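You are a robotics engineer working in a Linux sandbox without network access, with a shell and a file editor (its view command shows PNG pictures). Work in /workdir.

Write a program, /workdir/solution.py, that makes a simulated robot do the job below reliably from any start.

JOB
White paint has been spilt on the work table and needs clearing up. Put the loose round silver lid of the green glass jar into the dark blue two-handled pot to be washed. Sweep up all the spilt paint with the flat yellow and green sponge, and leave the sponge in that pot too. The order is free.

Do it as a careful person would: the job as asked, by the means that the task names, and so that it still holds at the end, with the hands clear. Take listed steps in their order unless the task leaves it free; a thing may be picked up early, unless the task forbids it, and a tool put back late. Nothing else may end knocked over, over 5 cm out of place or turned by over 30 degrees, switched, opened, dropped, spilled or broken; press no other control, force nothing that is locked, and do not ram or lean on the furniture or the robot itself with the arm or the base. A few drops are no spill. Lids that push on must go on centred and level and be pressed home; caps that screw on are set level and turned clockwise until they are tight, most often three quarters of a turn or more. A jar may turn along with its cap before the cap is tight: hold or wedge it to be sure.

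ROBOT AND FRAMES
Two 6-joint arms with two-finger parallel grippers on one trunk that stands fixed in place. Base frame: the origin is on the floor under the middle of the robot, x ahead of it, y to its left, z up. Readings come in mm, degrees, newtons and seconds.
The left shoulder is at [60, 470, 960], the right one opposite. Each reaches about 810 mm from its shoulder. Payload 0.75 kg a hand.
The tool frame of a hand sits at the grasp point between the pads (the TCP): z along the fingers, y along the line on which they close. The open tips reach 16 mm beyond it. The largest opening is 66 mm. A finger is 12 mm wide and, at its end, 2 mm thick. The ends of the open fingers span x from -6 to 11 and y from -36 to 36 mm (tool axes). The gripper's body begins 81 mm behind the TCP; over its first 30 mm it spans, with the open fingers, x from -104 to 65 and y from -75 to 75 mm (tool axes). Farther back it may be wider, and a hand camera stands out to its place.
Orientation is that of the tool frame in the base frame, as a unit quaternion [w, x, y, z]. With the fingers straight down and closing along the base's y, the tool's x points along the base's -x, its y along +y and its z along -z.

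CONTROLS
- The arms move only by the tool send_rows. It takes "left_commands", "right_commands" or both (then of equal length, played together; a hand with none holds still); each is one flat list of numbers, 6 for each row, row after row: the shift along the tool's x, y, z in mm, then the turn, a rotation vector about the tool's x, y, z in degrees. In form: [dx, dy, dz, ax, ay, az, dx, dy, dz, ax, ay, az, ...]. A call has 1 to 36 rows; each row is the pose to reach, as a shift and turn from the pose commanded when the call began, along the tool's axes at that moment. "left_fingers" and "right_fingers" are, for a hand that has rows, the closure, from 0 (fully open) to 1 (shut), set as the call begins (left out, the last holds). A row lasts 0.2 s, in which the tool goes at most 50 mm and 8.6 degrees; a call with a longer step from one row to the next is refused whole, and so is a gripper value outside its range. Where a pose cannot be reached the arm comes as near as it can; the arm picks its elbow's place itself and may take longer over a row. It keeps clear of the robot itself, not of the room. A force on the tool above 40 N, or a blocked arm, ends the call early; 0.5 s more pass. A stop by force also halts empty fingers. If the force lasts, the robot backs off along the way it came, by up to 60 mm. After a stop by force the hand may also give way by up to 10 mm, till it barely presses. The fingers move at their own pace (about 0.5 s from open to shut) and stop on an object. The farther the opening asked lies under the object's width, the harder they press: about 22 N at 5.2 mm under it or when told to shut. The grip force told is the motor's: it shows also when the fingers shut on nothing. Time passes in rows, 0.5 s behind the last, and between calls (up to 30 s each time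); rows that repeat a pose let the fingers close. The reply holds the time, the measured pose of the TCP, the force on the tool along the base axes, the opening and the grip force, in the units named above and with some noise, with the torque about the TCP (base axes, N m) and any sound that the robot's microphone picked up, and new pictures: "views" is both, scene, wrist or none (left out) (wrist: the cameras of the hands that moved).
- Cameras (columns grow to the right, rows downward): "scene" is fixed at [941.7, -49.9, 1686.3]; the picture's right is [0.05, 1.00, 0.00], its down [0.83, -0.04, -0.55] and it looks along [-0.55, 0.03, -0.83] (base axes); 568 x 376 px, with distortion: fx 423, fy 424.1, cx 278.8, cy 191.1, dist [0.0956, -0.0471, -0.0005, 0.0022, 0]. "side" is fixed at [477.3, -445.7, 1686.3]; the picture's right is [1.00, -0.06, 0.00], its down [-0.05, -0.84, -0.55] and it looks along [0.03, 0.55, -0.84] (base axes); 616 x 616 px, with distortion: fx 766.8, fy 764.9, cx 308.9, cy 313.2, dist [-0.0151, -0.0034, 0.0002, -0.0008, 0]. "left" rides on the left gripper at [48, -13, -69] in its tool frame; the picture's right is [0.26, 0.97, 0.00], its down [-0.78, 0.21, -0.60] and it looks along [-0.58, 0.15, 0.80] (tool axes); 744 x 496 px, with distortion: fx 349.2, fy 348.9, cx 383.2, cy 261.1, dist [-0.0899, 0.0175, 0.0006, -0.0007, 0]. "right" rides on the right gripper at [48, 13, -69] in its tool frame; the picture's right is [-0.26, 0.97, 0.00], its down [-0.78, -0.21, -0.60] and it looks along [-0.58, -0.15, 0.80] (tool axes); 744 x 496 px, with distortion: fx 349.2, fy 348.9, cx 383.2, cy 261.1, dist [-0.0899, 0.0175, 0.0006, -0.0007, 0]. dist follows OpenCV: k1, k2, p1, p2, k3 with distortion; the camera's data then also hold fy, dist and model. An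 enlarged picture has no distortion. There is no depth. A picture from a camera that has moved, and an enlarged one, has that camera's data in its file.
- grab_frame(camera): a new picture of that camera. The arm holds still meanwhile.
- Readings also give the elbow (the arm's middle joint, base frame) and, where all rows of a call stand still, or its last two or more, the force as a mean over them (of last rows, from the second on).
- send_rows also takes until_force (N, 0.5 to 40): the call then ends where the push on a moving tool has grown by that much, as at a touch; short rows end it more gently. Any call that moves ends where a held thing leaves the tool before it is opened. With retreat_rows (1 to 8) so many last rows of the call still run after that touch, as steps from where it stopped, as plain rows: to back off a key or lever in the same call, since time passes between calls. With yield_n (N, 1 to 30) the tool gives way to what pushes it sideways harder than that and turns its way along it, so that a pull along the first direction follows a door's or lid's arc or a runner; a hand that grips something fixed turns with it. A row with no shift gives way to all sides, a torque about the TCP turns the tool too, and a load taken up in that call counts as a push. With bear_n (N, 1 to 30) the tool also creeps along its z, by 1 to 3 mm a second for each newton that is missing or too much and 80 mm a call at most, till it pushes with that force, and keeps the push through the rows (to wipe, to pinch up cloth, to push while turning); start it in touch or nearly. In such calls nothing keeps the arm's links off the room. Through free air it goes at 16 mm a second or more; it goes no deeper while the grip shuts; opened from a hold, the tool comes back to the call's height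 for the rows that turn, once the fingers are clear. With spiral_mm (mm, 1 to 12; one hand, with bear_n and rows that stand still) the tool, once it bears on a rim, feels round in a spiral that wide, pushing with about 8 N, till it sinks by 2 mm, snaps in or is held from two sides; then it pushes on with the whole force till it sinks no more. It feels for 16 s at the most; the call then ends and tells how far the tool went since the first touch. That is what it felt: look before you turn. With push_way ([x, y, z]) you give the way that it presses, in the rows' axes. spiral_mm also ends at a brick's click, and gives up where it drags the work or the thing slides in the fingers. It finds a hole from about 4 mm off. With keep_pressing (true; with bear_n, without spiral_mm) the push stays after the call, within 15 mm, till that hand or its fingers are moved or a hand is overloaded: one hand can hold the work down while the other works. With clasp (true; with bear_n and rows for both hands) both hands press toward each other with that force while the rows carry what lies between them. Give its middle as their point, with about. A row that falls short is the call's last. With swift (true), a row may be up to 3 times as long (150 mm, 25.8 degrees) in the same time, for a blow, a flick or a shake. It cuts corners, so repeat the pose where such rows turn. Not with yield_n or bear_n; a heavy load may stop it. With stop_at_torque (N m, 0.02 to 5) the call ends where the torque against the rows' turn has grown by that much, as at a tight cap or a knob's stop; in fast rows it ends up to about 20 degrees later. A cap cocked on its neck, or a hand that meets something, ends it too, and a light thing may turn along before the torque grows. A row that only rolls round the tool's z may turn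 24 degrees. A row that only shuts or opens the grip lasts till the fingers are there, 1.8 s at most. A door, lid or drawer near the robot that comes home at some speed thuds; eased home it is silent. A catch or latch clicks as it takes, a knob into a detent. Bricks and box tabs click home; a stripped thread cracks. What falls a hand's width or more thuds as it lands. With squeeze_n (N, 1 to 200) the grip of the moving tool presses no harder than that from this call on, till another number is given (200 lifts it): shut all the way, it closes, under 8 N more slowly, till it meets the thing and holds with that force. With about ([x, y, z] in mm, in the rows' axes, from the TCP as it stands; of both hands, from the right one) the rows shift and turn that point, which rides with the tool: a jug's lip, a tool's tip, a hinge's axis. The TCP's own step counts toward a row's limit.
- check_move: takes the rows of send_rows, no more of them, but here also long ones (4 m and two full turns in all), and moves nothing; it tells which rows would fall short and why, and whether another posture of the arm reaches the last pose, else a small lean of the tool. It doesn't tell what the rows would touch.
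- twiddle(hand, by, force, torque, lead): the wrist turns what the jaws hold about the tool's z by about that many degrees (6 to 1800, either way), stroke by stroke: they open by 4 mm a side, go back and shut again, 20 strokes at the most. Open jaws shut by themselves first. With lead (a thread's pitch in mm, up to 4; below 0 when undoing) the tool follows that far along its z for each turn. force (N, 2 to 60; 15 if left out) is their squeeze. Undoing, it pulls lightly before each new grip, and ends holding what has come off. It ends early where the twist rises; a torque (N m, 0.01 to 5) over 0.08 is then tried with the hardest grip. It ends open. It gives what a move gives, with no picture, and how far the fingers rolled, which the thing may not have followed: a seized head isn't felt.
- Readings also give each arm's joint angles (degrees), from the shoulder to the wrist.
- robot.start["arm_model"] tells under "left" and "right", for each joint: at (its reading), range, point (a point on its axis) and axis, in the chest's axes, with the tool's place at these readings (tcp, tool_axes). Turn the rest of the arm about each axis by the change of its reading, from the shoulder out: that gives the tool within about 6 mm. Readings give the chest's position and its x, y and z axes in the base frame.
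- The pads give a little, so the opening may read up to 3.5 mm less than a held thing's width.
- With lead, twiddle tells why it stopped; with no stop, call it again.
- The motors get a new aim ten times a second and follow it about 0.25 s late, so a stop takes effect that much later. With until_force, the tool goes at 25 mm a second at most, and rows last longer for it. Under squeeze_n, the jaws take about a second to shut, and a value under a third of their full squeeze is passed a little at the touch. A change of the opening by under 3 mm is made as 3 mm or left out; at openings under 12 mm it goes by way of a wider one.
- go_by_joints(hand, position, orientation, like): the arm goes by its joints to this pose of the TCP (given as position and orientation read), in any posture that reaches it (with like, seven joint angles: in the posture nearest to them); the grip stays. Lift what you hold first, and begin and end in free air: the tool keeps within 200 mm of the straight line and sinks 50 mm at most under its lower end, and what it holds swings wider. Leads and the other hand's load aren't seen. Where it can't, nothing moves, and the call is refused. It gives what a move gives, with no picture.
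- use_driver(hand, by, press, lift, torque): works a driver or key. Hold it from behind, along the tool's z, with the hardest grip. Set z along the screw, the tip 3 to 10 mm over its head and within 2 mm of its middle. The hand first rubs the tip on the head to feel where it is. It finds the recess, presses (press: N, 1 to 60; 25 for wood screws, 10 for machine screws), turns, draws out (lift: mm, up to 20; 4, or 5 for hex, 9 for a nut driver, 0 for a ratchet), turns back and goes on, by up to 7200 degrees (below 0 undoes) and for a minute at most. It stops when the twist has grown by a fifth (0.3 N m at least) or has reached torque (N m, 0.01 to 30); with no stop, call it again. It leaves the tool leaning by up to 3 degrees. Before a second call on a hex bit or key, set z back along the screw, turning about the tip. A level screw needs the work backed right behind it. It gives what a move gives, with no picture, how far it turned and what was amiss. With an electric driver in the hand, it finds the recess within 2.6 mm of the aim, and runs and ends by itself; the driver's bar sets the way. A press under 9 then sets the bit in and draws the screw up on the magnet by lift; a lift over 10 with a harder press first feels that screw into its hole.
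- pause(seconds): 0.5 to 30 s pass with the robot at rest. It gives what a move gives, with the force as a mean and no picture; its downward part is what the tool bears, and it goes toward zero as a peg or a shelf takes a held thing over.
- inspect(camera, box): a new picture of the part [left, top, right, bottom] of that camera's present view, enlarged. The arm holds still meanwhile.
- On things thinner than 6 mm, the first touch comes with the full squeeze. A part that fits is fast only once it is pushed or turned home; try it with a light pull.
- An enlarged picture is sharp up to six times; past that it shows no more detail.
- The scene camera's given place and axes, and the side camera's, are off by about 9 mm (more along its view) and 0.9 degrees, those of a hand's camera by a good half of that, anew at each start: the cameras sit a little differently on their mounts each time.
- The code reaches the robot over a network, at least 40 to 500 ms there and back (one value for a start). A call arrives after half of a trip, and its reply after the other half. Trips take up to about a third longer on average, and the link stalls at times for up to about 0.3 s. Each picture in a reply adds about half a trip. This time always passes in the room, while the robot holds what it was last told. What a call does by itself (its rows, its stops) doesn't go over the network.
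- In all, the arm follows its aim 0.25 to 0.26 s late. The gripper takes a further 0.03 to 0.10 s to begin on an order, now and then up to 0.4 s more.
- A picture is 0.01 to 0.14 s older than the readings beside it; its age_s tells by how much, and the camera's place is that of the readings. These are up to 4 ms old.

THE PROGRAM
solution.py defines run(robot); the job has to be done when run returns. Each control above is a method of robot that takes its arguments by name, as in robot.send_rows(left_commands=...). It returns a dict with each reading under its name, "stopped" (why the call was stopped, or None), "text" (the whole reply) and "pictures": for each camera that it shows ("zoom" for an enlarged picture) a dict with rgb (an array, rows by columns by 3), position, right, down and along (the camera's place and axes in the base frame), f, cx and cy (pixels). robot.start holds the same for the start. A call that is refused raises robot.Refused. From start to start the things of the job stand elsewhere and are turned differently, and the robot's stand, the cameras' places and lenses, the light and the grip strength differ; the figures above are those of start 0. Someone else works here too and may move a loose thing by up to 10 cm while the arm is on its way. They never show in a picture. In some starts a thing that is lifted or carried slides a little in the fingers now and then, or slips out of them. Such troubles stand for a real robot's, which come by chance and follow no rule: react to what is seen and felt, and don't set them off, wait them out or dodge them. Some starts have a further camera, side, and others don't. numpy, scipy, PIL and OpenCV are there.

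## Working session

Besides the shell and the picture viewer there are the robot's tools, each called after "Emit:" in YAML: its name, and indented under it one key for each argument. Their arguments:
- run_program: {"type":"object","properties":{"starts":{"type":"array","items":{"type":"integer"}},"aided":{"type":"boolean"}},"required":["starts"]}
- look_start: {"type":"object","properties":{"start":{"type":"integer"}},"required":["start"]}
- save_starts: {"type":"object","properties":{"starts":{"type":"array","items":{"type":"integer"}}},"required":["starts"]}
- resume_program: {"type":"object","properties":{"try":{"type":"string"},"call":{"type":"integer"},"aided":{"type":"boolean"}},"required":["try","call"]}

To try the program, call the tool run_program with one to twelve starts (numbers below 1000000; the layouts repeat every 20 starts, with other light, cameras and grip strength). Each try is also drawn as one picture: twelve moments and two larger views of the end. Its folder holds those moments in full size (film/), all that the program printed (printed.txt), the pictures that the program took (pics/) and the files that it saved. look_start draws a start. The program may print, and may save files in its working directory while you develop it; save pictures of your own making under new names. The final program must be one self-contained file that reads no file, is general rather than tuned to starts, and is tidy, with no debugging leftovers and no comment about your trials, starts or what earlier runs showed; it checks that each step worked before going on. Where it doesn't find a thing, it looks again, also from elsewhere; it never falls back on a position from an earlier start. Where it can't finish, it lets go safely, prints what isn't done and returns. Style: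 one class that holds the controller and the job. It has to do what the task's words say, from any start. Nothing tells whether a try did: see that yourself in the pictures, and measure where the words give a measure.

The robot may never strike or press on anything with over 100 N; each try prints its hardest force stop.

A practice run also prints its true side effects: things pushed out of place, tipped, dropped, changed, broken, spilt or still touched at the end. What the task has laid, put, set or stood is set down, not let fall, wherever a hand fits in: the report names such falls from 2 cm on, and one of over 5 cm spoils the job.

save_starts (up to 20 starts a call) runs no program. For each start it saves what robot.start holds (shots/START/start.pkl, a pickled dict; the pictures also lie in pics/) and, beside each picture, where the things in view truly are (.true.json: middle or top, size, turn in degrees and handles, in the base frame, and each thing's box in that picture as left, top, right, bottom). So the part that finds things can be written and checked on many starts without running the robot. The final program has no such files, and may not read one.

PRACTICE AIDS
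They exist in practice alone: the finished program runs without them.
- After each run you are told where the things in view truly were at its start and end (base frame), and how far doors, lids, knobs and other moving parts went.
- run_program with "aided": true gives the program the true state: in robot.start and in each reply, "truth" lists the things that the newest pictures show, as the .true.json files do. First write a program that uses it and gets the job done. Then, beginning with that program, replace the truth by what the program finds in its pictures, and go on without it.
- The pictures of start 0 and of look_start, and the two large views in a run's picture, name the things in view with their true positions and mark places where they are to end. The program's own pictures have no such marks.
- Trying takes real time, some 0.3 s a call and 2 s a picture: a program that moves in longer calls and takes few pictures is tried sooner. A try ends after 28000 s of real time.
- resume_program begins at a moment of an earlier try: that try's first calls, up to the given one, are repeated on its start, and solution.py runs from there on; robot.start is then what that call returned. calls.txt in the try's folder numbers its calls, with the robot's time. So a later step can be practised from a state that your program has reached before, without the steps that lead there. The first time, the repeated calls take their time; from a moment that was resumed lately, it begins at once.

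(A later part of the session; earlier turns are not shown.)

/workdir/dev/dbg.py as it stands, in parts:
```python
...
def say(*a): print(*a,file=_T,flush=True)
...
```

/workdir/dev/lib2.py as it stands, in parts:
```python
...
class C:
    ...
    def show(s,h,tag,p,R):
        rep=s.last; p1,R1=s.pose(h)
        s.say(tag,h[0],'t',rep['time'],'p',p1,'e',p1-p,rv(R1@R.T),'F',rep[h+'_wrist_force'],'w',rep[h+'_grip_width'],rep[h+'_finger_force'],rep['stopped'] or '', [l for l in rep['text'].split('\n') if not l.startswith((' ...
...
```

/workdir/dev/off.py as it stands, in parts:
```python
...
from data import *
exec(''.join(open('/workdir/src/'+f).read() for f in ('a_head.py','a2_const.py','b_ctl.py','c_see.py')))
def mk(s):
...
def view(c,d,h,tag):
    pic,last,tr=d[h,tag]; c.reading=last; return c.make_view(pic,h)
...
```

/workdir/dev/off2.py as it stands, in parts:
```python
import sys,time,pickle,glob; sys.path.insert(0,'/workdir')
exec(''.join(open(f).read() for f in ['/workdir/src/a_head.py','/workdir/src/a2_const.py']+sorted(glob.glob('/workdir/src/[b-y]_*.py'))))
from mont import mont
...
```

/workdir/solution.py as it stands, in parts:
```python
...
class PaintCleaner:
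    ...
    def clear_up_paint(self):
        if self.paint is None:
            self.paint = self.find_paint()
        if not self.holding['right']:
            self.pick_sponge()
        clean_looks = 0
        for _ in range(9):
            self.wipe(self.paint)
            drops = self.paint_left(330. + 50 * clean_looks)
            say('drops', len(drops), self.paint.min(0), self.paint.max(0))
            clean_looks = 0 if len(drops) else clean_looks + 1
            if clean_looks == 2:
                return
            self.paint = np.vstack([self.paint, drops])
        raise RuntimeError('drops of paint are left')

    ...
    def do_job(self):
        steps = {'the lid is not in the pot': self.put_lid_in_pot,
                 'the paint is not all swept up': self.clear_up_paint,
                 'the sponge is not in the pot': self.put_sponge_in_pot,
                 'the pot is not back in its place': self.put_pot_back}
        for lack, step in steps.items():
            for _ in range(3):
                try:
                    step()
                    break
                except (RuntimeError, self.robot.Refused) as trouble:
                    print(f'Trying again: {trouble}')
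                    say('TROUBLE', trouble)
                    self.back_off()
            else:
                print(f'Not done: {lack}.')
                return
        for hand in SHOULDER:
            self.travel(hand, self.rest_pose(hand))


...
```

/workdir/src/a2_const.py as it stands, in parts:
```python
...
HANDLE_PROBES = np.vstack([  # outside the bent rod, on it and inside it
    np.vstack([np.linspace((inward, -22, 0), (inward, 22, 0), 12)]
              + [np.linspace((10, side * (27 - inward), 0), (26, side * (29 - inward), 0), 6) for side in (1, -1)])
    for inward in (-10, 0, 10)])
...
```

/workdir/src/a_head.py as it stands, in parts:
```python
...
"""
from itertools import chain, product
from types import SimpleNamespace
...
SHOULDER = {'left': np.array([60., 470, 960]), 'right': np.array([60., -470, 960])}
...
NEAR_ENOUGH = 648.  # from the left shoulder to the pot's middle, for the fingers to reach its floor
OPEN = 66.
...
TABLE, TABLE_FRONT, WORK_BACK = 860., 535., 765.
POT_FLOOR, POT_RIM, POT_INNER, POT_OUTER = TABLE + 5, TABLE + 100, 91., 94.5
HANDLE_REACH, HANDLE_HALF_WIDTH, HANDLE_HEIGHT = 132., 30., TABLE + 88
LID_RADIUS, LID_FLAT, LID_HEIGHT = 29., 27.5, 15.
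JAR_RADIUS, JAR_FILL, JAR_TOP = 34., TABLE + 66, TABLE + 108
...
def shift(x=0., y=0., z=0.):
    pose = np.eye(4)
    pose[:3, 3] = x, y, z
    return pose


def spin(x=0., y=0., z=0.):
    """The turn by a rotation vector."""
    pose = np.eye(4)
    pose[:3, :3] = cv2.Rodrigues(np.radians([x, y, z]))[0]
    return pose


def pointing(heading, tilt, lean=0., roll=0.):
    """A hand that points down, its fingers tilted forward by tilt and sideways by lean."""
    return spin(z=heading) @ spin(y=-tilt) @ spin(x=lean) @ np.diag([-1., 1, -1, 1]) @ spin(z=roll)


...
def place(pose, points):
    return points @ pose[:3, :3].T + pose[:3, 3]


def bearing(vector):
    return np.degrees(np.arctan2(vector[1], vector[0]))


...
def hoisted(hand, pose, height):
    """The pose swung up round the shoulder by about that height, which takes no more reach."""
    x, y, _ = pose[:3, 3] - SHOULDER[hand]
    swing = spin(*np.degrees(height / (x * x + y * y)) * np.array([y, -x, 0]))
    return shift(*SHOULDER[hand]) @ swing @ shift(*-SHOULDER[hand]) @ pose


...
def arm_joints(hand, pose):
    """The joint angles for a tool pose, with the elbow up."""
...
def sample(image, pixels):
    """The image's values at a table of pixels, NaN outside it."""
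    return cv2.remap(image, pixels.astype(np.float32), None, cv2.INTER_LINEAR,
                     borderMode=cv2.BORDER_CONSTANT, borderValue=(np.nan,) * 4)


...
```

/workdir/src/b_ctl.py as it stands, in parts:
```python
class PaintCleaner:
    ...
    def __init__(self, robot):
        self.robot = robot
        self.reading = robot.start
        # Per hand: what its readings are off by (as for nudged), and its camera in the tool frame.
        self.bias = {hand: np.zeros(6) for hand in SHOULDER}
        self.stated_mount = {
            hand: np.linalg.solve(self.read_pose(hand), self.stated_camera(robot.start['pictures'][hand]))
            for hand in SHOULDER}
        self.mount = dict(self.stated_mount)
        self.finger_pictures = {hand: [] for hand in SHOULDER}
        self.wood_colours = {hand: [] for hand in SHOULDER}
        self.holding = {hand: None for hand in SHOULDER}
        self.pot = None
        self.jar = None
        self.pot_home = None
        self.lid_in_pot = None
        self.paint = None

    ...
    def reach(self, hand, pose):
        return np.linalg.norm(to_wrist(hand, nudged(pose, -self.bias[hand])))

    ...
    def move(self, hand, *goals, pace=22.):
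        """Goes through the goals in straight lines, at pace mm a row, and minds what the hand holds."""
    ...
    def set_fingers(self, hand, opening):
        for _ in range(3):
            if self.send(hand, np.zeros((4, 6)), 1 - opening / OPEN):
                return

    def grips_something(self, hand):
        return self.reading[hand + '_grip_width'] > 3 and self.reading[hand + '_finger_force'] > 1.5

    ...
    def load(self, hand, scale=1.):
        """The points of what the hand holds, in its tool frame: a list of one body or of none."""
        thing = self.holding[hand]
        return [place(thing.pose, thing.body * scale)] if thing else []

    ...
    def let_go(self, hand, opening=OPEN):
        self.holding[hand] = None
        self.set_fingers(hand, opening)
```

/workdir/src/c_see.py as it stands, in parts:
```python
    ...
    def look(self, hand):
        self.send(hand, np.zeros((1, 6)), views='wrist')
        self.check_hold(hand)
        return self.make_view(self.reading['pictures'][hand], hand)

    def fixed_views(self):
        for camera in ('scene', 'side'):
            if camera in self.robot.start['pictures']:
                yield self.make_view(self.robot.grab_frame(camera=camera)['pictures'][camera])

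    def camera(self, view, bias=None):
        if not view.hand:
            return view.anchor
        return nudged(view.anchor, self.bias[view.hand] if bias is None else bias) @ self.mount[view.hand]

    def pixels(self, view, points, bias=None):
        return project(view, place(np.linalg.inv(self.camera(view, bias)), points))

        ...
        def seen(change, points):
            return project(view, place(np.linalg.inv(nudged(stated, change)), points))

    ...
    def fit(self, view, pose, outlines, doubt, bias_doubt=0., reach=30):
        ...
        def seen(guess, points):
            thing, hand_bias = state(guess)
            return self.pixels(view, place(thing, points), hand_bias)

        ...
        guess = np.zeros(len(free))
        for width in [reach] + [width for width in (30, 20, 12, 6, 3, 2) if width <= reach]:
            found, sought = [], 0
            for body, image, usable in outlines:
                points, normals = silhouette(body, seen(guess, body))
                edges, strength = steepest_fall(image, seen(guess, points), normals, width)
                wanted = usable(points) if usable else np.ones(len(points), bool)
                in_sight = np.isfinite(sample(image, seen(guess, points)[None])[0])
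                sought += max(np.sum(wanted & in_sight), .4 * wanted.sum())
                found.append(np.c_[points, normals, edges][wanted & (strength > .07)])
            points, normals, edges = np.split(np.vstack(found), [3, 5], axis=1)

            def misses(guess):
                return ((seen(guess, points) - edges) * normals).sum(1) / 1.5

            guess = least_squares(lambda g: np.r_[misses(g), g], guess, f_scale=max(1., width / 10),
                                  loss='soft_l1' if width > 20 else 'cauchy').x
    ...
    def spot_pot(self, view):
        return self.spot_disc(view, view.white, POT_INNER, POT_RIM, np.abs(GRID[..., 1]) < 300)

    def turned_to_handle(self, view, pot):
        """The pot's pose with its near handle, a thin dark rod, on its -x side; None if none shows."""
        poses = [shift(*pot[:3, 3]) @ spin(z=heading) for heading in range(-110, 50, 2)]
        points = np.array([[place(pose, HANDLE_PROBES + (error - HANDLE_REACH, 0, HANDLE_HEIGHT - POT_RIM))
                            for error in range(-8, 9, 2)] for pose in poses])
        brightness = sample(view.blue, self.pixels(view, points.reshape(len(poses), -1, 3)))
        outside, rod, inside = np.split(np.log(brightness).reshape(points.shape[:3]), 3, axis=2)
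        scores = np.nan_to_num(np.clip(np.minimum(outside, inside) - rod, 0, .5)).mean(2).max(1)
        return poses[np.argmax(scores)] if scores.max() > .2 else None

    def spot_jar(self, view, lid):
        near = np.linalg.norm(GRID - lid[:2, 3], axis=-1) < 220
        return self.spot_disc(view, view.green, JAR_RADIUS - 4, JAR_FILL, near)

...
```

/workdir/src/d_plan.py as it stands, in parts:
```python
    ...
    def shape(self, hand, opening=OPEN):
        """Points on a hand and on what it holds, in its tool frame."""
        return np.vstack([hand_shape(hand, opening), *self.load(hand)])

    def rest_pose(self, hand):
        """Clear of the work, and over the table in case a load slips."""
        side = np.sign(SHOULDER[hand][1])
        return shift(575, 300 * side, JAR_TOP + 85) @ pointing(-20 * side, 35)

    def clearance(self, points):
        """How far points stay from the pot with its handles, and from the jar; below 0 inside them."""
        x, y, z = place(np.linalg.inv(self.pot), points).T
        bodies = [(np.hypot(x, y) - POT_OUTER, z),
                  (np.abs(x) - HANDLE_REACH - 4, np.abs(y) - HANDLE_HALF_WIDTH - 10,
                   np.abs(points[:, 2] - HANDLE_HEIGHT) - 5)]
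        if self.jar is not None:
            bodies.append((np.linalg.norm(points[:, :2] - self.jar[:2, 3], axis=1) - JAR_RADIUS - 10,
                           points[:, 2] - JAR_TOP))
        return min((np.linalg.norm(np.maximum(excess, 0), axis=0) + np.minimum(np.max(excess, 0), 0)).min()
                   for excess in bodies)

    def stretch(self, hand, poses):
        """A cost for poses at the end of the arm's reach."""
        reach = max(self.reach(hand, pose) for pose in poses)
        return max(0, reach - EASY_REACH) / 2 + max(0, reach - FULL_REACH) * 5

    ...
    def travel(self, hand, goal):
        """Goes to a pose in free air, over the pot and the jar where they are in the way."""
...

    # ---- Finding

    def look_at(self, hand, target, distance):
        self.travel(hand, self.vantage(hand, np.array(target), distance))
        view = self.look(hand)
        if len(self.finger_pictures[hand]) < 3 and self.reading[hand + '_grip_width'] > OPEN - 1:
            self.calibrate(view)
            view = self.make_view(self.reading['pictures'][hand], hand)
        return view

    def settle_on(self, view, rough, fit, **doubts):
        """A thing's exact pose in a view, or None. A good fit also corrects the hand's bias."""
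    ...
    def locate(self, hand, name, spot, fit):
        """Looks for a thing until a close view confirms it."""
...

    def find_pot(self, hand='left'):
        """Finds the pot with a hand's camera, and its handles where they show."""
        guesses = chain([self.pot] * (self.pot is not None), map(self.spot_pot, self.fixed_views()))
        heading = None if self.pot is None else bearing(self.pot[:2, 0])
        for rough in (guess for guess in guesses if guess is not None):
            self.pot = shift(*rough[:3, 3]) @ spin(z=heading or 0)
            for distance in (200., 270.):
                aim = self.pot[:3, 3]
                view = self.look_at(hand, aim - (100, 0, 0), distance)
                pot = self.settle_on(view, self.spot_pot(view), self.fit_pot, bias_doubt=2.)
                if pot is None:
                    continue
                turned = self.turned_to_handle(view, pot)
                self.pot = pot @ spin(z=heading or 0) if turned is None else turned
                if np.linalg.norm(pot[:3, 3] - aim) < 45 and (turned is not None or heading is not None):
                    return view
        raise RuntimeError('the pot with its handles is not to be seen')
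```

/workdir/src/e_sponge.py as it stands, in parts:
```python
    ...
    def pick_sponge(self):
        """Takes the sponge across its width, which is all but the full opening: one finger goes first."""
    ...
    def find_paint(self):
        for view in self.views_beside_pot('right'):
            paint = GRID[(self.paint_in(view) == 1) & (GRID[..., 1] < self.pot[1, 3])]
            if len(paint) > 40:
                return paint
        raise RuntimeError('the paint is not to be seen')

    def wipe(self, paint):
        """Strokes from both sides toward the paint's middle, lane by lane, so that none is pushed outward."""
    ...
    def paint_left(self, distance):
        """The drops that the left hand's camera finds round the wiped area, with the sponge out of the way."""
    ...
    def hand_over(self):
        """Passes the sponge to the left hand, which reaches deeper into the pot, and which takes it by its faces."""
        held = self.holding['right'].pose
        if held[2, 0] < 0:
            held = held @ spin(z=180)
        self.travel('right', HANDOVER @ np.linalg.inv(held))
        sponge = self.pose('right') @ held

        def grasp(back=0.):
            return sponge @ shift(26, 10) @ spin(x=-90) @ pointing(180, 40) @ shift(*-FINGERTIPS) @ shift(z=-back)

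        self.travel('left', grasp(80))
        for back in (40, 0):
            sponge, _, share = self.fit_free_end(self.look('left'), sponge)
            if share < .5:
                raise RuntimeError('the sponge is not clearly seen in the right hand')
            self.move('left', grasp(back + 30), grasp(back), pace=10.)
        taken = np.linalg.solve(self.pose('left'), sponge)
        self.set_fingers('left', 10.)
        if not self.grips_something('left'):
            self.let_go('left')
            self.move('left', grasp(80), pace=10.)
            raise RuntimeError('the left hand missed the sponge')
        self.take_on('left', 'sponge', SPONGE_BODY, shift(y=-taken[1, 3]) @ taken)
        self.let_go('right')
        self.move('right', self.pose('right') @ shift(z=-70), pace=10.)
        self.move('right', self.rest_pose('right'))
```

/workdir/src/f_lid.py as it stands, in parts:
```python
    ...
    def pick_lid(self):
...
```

View /workdir/view/a.png

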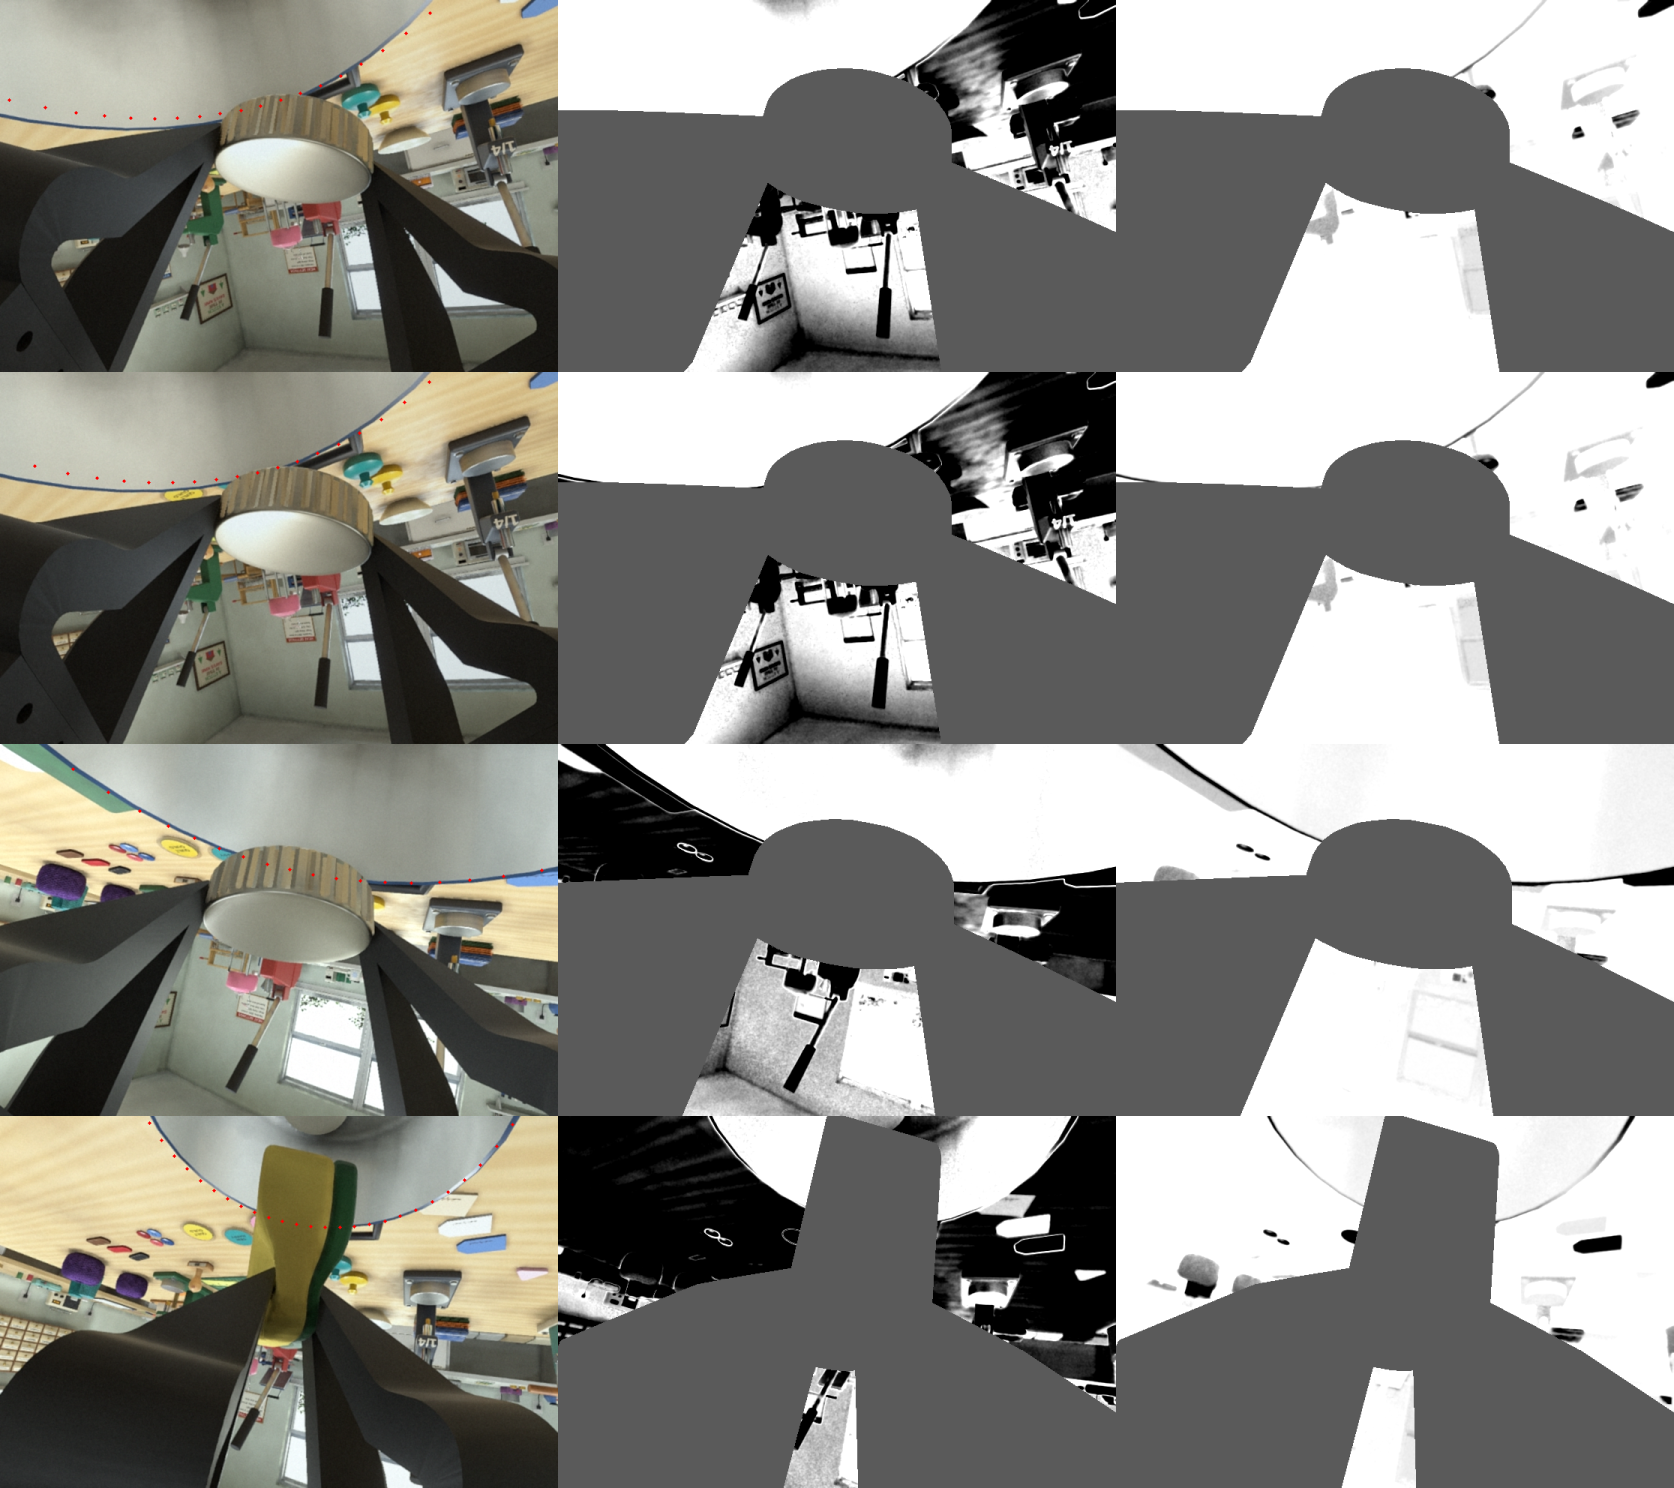

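```bash
cd /workdir; cat > dev/t_rim3.py <<'E'
from dev.off2 import *
for run,k in (('020_start21',9),('020_start30',40)):
    l=load(run); c,v=at(l[k]); c.pot=shift(590,92,960); c.bias['left']=np.zeros(6)
    hd=bearing(c.pot[:3,3]-SHOULDER['left']); ring=place(c.pot,np.c_[93*np.cos(np.arange(360)*np.pi/180),93*np.sin(np.arange(360)*np.pi/180),np.zeros(360)])
    print(run)
    for back in (0,20,40,60):
      for h in (70,90,110,130):
        o=[]
        for tilt in (30,35,40,45,50):
            P=c.pot@spin(z=hd)@shift(-back,0,h)@pointing(0,tilt); v.anchor=P
            cam=place(np.linalg.inv(c.camera(v)),ring)
            vis=np.isfinite(sample(cv2.dilate(np.nan_to_num(v.white,nan=1e9),np.ones((15,15)))%1e8*np.where(cv2.dilate(np.isnan(v.white).astype('uint8'),np.ones((15,15))),np.nan,1).astype('float32'),c.pixels(v,ring)[None]))[0]
            o.append('%3d r%3.0f c%3.0f'%(vis.sum(),c.reach('left',P),c.clearance(place(P,c.shape('left')))))
        print(back,h,' | '.join(o))
E
python3 -m dev.t_rim3
```

```text
020_start21
0 70 108 r602 c 50 | 107 r585 c 52 |  99 r568 c 50 |  96 r552 c 48 |  95 r536 c 47
0 90 101 r611 c 70 | 100 r593 c 72 |  99 r576 c 70 | 101 r560 c 68 | 108 r544 c 67
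0 110  94 r620 c 90 |  95 r602 c 92 |  99 r585 c 90 | 114 r568 c 88 | 133 r552 c 87
0 130  92 r629 c110 |  98 r612 c112 | 121 r594 c110 | 124 r577 c108 | 101 r561 c107
20 70 113 r584 c 50 | 117 r567 c 52 | 122 r550 c 50 | 113 r533 c 48 | 109 r518 c 47
20 90 113 r593 c 70 | 109 r575 c 72 | 107 r558 c 70 | 108 r542 c 68 | 112 r526 c 67
20 110 101 r602 c 90 | 100 r584 c 92 | 102 r567 c 90 | 107 r550 c 88 | 128 r534 c 87
20 130  96 r611 c110 |  99 r594 c112 | 105 r577 c110 | 136 r560 c108 | 129 r543 c107
40 70 116 r566 c 50 | 125 r549 c 52 | 132 r532 c 50 | 133 r515 c 48 | 131 r499 c 47
40 90 117 r575 c 70 | 122 r557 c 72 | 117 r540 c 70 | 116 r524 c 68 | 117 r507 c 67
40 110 112 r584 c 90 | 108 r567 c 92 | 106 r550 c 90 | 110 r533 c 88 | 121 r516 c 87
40 130 103 r594 c110 | 101 r577 c112 | 106 r559 c110 | 115 r542 c108 | 154 r526 c107
60 70 128 r548 c 50 | 134 r531 c 52 | 139 r514 c 50 | 148 r497 c 48 | 143 r481 c 47
60 90 126 r557 c 70 | 127 r540 c 72 | 130 r523 c 70 | 125 r506 c 68 | 126 r489 c 67
60 110 122 r567 c 90 | 119 r549 c 92 | 116 r532 c 90 | 116 r515 c 88 | 121 r499 c 87
60 130 112 r577 c110 | 109 r560 c112 | 109 r542 c110 | 113 r525 c108 | 131 r509 c107
020_start30
0 70 137 r602 c  1 | 128 r585 c  7 | 121 r568 c 13 | 114 r552 c 13 | 108 r536 c 13
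0 90 128 r611 c 21 | 122 r593 c 27 | 113 r576 c 33 | 104 r560 c 33 |  95 r544 c 33
0 110 113 r620 c 41 | 105 r602 c 47 |  95 r585 c 53 |  86 r568 c 53 |  76 r552 c 53
0 130  99 r629 c 61 |  88 r612 c 67 |  76 r594 c 73 |  63 r577 c 73 |  46 r561 c 73
20 70 149 r584 c  1 | 154 r567 c  7 | 146 r550 c 13 | 135 r533 c 13 | 126 r518 c 13
20 90 144 r593 c 21 | 138 r575 c 27 | 131 r558 c 33 | 125 r542 c 33 | 113 r526 c 33
20 110 128 r602 c 41 | 121 r584 c 47 | 112 r567 c 53 | 103 r550 c 53 |  92 r534 c 53
20 130 114 r611 c 61 | 104 r594 c 67 |  93 r577 c 73 |  81 r560 c 73 |  65 r543 c 73
40 70 161 r566 c  1 | 166 r549 c  7 | 169 r532 c 13 | 164 r515 c 13 | 159 r499 c 13
40 90 158 r575 c 21 | 154 r557 c 27 | 147 r540 c 33 | 140 r524 c 33 | 133 r507 c 33
40 110 145 r584 c 41 | 136 r567 c 47 | 127 r550 c 53 | 118 r533 c 53 | 108 r516 c 53
40 130 129 r594 c 61 | 119 r577 c 67 | 109 r559 c 73 |  96 r542 c 73 |  82 r526 c 73
60 70 177 r548 c  1 | 182 r531 c  7 | 188 r514 c 13 | 184 r497 c 13 | 178 r481 c 13
60 90 171 r557 c 21 | 173 r540 c 27 | 165 r523 c 33 | 156 r506 c 33 | 148 r489 c 33
60 110 163 r567 c 41 | 154 r549 c 47 | 143 r532 c 53 | 134 r515 c 53 | 124 r499 c 53
60 130 146 r577 c 61 | 135 r560 c 67 | 123 r542 c 73 | 111 r525 c 73 |  97 r509 c 73
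```

```bash
cd /workdir; cat > src/g_pot.py <<'E'

    # ---- The pot

    def confirm_pot(self, hand):
        """Corrects the pot's place from the part of its rim that a hand close by sees."""
        pot = self.settle_on(self.look(hand), self.pot, self.fit_pot, doubt=6., bias_doubt=.5, reach=30)
        if pot is None or np.linalg.norm(pot[:3, 3] - self.pot[:3, 3]) > 18:
            raise RuntimeError('the pot is not where it was')
        self.pot = pot

    def handle_grasp(self, way, back=0.):
        """A hand with the bar of the near handle between its fingertips."""
        tilt, lean, roll = way
        return (self.pot @ shift(-HANDLE_REACH, lean / 5, HANDLE_HEIGHT - POT_RIM) @ pointing(0, tilt, lean, roll)
                @ shift(-3, 0, -5 - back))

    def slide_pot(self, goal):
        """Slides the pot by its near handle until its middle is at the goal."""
        ways = list(product(range(0, 61, 5), range(-40, 41, 5), (90, -90)))

        def cost(hand, way):
            grasp = self.handle_grasp(way)
            poses = [self.handle_grasp(way, 45), grasp, shift(*goal - self.pot[:2, 3]) @ grasp]
            return self.stretch(hand, poses) + np.hypot(*way[:2]) / 10 + abs(arm_joints(hand, grasp)[5]) / 50

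        hand = min((hand for hand in SHOULDER if not self.holding[hand]),
                   key=lambda hand: min(cost(hand, way) for way in ways) + 5 * (hand == 'right'))
        if hand == 'right':
            self.find_pot(hand)
        way = min(ways, key=lambda way: cost(hand, way))
        say('way', hand, way, goal)
        self.set_fingers(hand, 34.)
        self.travel(hand, self.handle_grasp(way, 45))
        self.confirm_pot(hand)
        self.move(hand, self.handle_grasp(way), pace=8.)
        self.set_fingers(hand, 0.)
        if not self.grips_something(hand):
            raise RuntimeError('the fingers missed the handle')
        if self.pot_home is None:
            self.pot_home = self.pot[:2, 3]
        slide = shift(*goal - self.pot[:2, 3])
        self.move(hand, slide @ self.pose(hand), pace=6.)
        self.pot = slide @ self.pot
        self.back_off(hand)
        self.find_pot()

    def draw_pot_near(self, lid=None):
        """Slides the pot to where the left hand reaches its floor, as far as the lid and the jar allow."""
        start = self.pot[:2, 3]
        neighbours = [(thing[:2, 3], POT_OUTER + room)
                      for thing, room in ((lid, LID_RADIUS + 25), (self.jar, JAR_RADIUS + 35)) if thing is not None]

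        def cost(goal):
            way = np.linspace(start, goal, 8)[1:]
            crowding = sum(max(0, room - np.linalg.norm(way - thing, axis=1).min()) for thing, room in neighbours)
            beyond = max(0, np.linalg.norm(goal - SHOULDER['left'][:2]) - NEAR_ENOUGH)
            return beyond + 5 * crowding + np.linalg.norm(goal - start) / 4

        goals = product(np.arange(TABLE_FRONT + 55, WORK_BACK - 50, 5), start[1] + np.arange(0, 250, 5))
        goal = min(np.array(list(goals)), key=cost)
        if cost(start) - cost(goal) > 12:
            self.slide_pot(goal)

    def sinking_room(self, points, margin=7.):
        """How far points can sink till they rest in the pot or come near its rim, a handle or the table."""
        x, y, _ = place(np.linalg.inv(self.pot), points).T
        radius = np.hypot(x, y)
        on_lid = self.lid_in_pot is not None and np.hypot(x - self.lid_in_pot[0], y - self.lid_in_pot[1]) < LID_RADIUS + margin
        floors = np.select([radius < POT_INNER - margin, radius < POT_OUTER + margin,
                            (abs(x) < HANDLE_REACH + 4 + margin) & (abs(y) < HANDLE_HALF_WIDTH + 4 + margin)],
                           [POT_FLOOR + LID_HEIGHT * on_lid, POT_RIM + margin, HANDLE_HEIGHT + 4 + margin],
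                           TABLE + margin)
        return (points[:, 2] - floors).min()

    def facing_pot(self):
        """The pot's middle, with the x axis pointing away from the left shoulder."""
        return shift(*self.pot[:3, 3]) @ spin(z=bearing(self.pot[:3, 3] - SHOULDER['left']))

    def lowest_release(self, opening, most_lean):
        """The pose of the left hand that brings what it holds lowest into the pot."""
        [load] = self.load('left')
        shape = self.shape('left', opening)
        frame = self.facing_pot()

        def release(way):
            pose = frame @ shift(*way[:2]) @ pointing(*way[2:])
            return shift(z=-self.sinking_room(place(pose, shape))) @ pose

        def cost(way):
            pose = release(way)
            points = place(pose, load)
            crowding = max(0, np.linalg.norm(points[:, :2] - self.pot[:2, 3], axis=1).max() - POT_INNER + 12)
            return points[:, 2].mean() + 5 * crowding + self.stretch('left', [pose]) + np.hypot(way[2], way[4]) / 5

        bounds = [(-60, 60), (-60, 60), (-45, 45), (10, 65), (-most_lean, most_lean)]
        return release(differential_evolution(cost, bounds, seed=0, maxiter=80, tol=0, polish=False).x)

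    def set_into_pot(self, opening, most_lean):
        """Sets what the left hand holds down in the pot; returns its place there, in the pot's frame."""
        hand = 'left'
        self.draw_pot_near()
        self.make_room(hand)
        self.travel(hand, self.facing_pot() @ shift(-40, 0, 90) @ pointing(0, 40))
        self.confirm_pot(hand)
        release = self.lowest_release(opening, most_lean)
        points = place(release, self.load(hand)[0])
        if points[:, 2].min() > POT_FLOOR + 30:
            raise RuntimeError('the floor of the pot is out of reach')
        self.move(hand, *[hoisted(hand, release, height) for height in (120, 55, 15)], pace=12.)
        self.move(hand, release, pace=4.)
        self.look(hand)
        say('release', self.holding[hand].name, points.mean(0), points[:, 2].min(), 'reach %.0f' % self.reach(hand, release), 'D %.0f' % np.linalg.norm(self.pot[:2, 3] - SHOULDER[hand][:2]))
        self.let_go(hand, opening)
        self.look(hand)
        self.move(hand, *[hoisted(hand, release, height) for height in (55, 125)], pace=12.)
        self.let_go(hand)
        return place(np.linalg.inv(self.pot), points.mean(0))
E
cat > src/h_job.py <<'E'

    # ---- The job

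    def put_lid_in_pot(self):
        self.find_pot()
        if not self.holding['left']:
            self.draw_pot_near(self.locate('left', 'lid', self.spot_lid, self.fit_lid))
            self.pick_lid()
        self.lid_in_pot = self.set_into_pot(OPEN, 25.)
        self.find_pot()

    def clear_up_paint(self):
        if self.paint is None:
            self.paint = self.find_paint()
        if not self.holding['right']:
            self.pick_sponge()
        clean_looks = 0
        for _ in range(7):
            self.wipe(self.paint)
            drops = self.paint_left(330. + 50 * clean_looks)
            say('drops', len(drops), self.paint.min(0), self.paint.max(0))
            clean_looks = 0 if len(drops) else clean_looks + 1
            if clean_looks == 2:
                return
            self.paint = np.vstack([self.paint, drops])
        raise RuntimeError('drops of paint are left')

    def put_sponge_in_pot(self):
        self.find_pot()
        if not self.holding['left']:
            if not self.holding['right']:
                self.pick_sponge()
            self.hand_over()
        self.set_into_pot(50., 1.)
        self.find_pot()

    def put_pot_back(self):
        if self.pot_home is None:
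            return
        for _ in range(3):
            if np.linalg.norm(self.pot[:2, 3] - self.pot_home) < 20:
                return
            self.slide_pot(self.pot_home)
        raise RuntimeError('the pot does not follow the hand')

    def set_aside(self, *hands):
        """Sets whatever these hands still hold down on a free part of the table."""
        for hand in hands:
            if self.holding[hand]:
                rest, shape = self.rest_pose(hand), self.shape(hand)
                lowered = shift(z=TABLE + 2 - place(rest, shape)[:, 2].min()) @ rest
                spot = max((shift(20, y) @ lowered for y in range(-100, 101, 20)),
                           key=lambda pose: min(40, self.clearance(place(pose, shape))) - self.stretch(hand, [pose]))
                self.travel(hand, hoisted(hand, spot, 30))
                self.move(hand, spot, pace=6.)
                self.let_go(hand)
                self.back_off(hand)

    def withdraw(self):
        for hand in SHOULDER:
            self.travel(hand, self.rest_pose(hand))

    def attempt(self, step):
        """Runs a step until it works, four times at most, and tells whether it did."""
        troubles = (RuntimeError, self.robot.Refused)
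        for _ in range(4):
            try:
                step()
                return True
            except troubles as trouble:
                print(f'Trouble: {trouble}.')
                say('TROUBLE', trouble)
            for hand in SHOULDER:
                with suppress(*troubles):
                    self.back_off(hand)
        return False

    def do_job(self):
        if not self.attempt(self.find_pot):
            print('Not done: nothing, as the pot is not to be seen.')
            return
        steps = {'the lid is not in the pot': self.put_lid_in_pot,
                 'the lid is not let go': lambda: self.set_aside('left'),
                 'the paint is not all swept up': self.clear_up_paint,
                 'the sponge is not in the pot': self.put_sponge_in_pot,
                 'the hands are not empty': lambda: self.set_aside(*SHOULDER),
                 'the pot is not back in its place': self.put_pot_back,
                 'the hands are not clear of the work': self.withdraw}
        lacks = [lack for lack, step in steps.items() if not self.attempt(step)]
        print(f'Not done: {"; ".join(lacks)}.' if lacks else 'The job is done.')
E
python3 - <<'E'
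from dev.ed import *
sub('a_head.py','from itertools','from contextlib import suppress\nfrom itertools')
sub('c_see.py','.4 * wanted.sum()','.25 * wanted.sum()')
sub('d_plan.py','''    # ---- Finding
''','''    def make_room(self, hand):
        """Sends the other hand away if it is near the pot."""
        [other] = SHOULDER.keys() - {hand}
        if np.linalg.norm(self.pose(other)[:2, 3] - self.pot[:2, 3]) < 200:
            self.travel(other, self.rest_pose(other))

    def back_off(self, hand):
        """Draws a hand out from among the things; an empty one lets go first and ends open."""
        if not self.holding[hand]:
            self.set_fingers(hand, min(OPEN, self.reading[hand + '_grip_width'] + 25))
        if self.pose(hand)[2, 3] < JAR_TOP + 20:
            drawn = self.pose(hand) @ shift(z=-45)
            self.move(hand, drawn, hoisted(hand, drawn, max(0, JAR_TOP + 30 - drawn[2, 3])), pace=10.)
        if not self.holding[hand]:
            self.set_fingers(hand, OPEN)

    # ---- Finding
''')
sub('d_plan.py','''    def find_pot(self, hand='left'):
        """Finds the pot with a hand's camera, and its handles where they show."""
''','''    def find_pot(self, hand=None):
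        """Finds the pot with a free hand's camera, and its handles where they show; returns that view."""
        hand = hand or ('right' if self.holding['left'] else 'left')
''')
sub('d_plan.py','''            for distance in (200., 270.):
                aim''','''            self.make_room(hand)
            for distance in (200., 270.):
                aim''')
sub('e_sponge.py','''            raise RuntimeError('the left hand missed the sponge')''','''            raise RuntimeError('the left hand missed the sponge')''')
E
cat > dev/t_rel.py <<'E'
from dev.off2 import *
for run,k,op,ml in (('020_start21',9,66,25),('020_start30',40,50,1)):
    l=load(run); c,v=at(l[k]); c.bias['left']=np.zeros(6)
    c.lid_in_pot=None if op==66 else np.array([41,-26,0])
    for y in (100,90,80,70,60,40):
        c.pot=shift(590,y,960); t=time.time(); P=c.lowest_release(op,ml); pts=place(P,c.load('left')[0])
        e=Rotation.from_matrix(P[:3,:3]@np.diag([-1,1,-1.])).as_euler('ZYX',degrees=True)*[1,-1,1]
        print(y,'D %.0f'%np.hypot(530,470-y),pts.mean(0)-c.pot[:3,3]+[0,0,95],'low %.0f'%(pts[:,2].min()-POT_FLOOR),e,'%.0f'%c.reach('left',P),'%.1fs'%(time.time()-t))
E
python3 -m dev.t_rel
```

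```text
100 D 646 [ 40.1 -29.1   8.5] low 0 [-35.3  36.5  -0.3] 577 2.1s
90 D 652 [ 40.4 -29.1   8.5] low 0 [-35.4  36.6  -0.2] 583 2.1s
80 D 658 [ 22.4 -43.6  19.3] low 2 [-11.5  34.9 -24.4] 572 2.1s
70 D 664 [47.3  1.8 19.4] low 2 [-58.9  33.9  24.9] 576 2.1s
60 D 670 [ 18.7 -45.4  20.5] low 4 [-17.5  35.6 -23.8] 585 2.6s
40 D 682 [37.1 -5.1 39.9] low 28 [-43.5  41.    8.6] 586 2.7s
100 D 646 [17.9 -5.6 50.6] low 15 [-34.9  35.4   0. ] 536 3.5s
90 D 652 [16.9 -3.5 50.6] low 15 [-35.6  35.4  -0. ] 540 3.2s
80 D 658 [17.6 -4.4 50.6] low 15 [-36.3  35.4   0. ] 546 3.2s
70 D 664 [19.  -4.1 50.6] low 15 [-37.   35.4  -0. ] 553 3.4s
60 D 670 [19.8 -3.5 50.6] low 15 [-37.7  35.4   0. ] 559 3.1s
40 D 682 [16.5 -8.  50.6] low 15 [-39.1  35.4  -0. ] 571 3.3s
```

```bash
cd /workdir; python3 - <<'E'
from dev.ed import *
cut('d_plan.py','    def clearance','    def stretch','''    def clearance(self, points):
        """How far points stay from the pot with its handles, and from the jar; below 0 inside them."""
        bodies = []
        if self.pot is not None:
            x, y, z = place(np.linalg.inv(self.pot), points).T
            bodies += [(np.hypot(x, y) - POT_OUTER, z),
                       (np.abs(x) - HANDLE_REACH - 4, np.abs(y) - HANDLE_HALF_WIDTH - 10,
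                        np.abs(points[:, 2] - HANDLE_HEIGHT) - 5)]
        if self.jar is not None:
            bodies.append((np.linalg.norm(points[:, :2] - self.jar[:2, 3], axis=1) - JAR_RADIUS - 10,
                           points[:, 2] - JAR_TOP))
        return min(((np.linalg.norm(np.maximum(excess, 0), axis=0) + np.minimum(np.max(excess, 0), 0)).min()
                    for excess in bodies), default=1000.)

''')
cut('d_plan.py','    def find_pot',None,'''    def pot_guesses(self, hand):
        """Where the pot was last, then where it shows from one viewpoint after another."""
        yield self.pot
        yield from map(self.spot_pot, self.fixed_views())
        for y in (100, -100):
            yield self.spot_pot(self.look_at(hand, (TABLE_FRONT, y, POT_RIM), 320.))

    def find_pot(self, hand=None):
        """Finds the pot with a free hand's camera, and its handles where they show."""
        hand = hand or ('right' if self.holding['left'] else 'left')
        for rough in (guess for guess in self.pot_guesses(hand) if guess is not None):
            self.pot = shift(*rough[:3, 3]) @ spin(z=self.pot_heading or 0)
            self.make_room(hand)
            for distance in (200., 270.):
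                aim = self.pot[:3, 3]
                self.pot_view = self.look_at(hand, aim - (100, 0, 0), distance)
                pot = self.settle_on(self.pot_view, self.spot_pot(self.pot_view), self.fit_pot, bias_doubt=2.)
                if pot is None:
                    continue
                self.pot_heading = self.handle_heading(self.pot_view, pot, self.pot_heading)
                self.pot = pot @ spin(z=self.pot_heading or 0)
                if np.linalg.norm(pot[:3, 3] - aim) < 45 and self.pot_heading is not None:
                    return
        raise RuntimeError('the pot with its handles is not to be seen')
''')
cut('c_see.py','    def turned_to_handle','    def spot_jar','''    def handle_heading(self, view, pot, default):
        """The way from the pot's near handle, a thin dark rod, to its middle; the default if none shows."""
        headings = range(-110, 50, 2)
        points = np.array([[place(pot @ spin(z=heading), HANDLE_PROBES + (error - HANDLE_REACH, 0, HANDLE_HEIGHT - POT_RIM))
                            for error in range(-8, 9, 2)] for heading in headings])
        brightness = sample(view.blue, self.pixels(view, points.reshape(len(headings), -1, 3)))
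        outside, rod, inside = np.split(np.log(brightness).reshape(points.shape[:3]), 3, axis=2)
        scores = np.nan_to_num(np.clip(np.minimum(outside, inside) - rod, 0, .5)).mean(2).max(1)
        return headings[np.argmax(scores)] if scores.max() > .2 else default

''')
sub('a_head.py','import chain, product','import product')
sub('b_ctl.py','''        self.jar = None
''','''        self.pot_heading = None
        self.pot_view = None
        self.jar = None
''')
sub('h_job.py','''        self.find_pot()
        if not self.holding['left']:
            self.draw_pot_near(self''','''        if not self.holding['left']:
            self.draw_pot_near(self''')
sub('h_job.py','''        self.find_pot()
        if not self.holding['left']:
            if not self''','''        if not self.holding['left']:
            if not self''')
sub('h_job.py','''                    self.back_off(hand)
        return False''','''                    self.back_off(hand)
            with suppress(*troubles):
                self.find_pot()
        return False''')
E
./mk.sh dev/dbg.py; cat src/e_sponge.py | grep -n "find_pot" 
```

```text
79:        self.find_pot()
```

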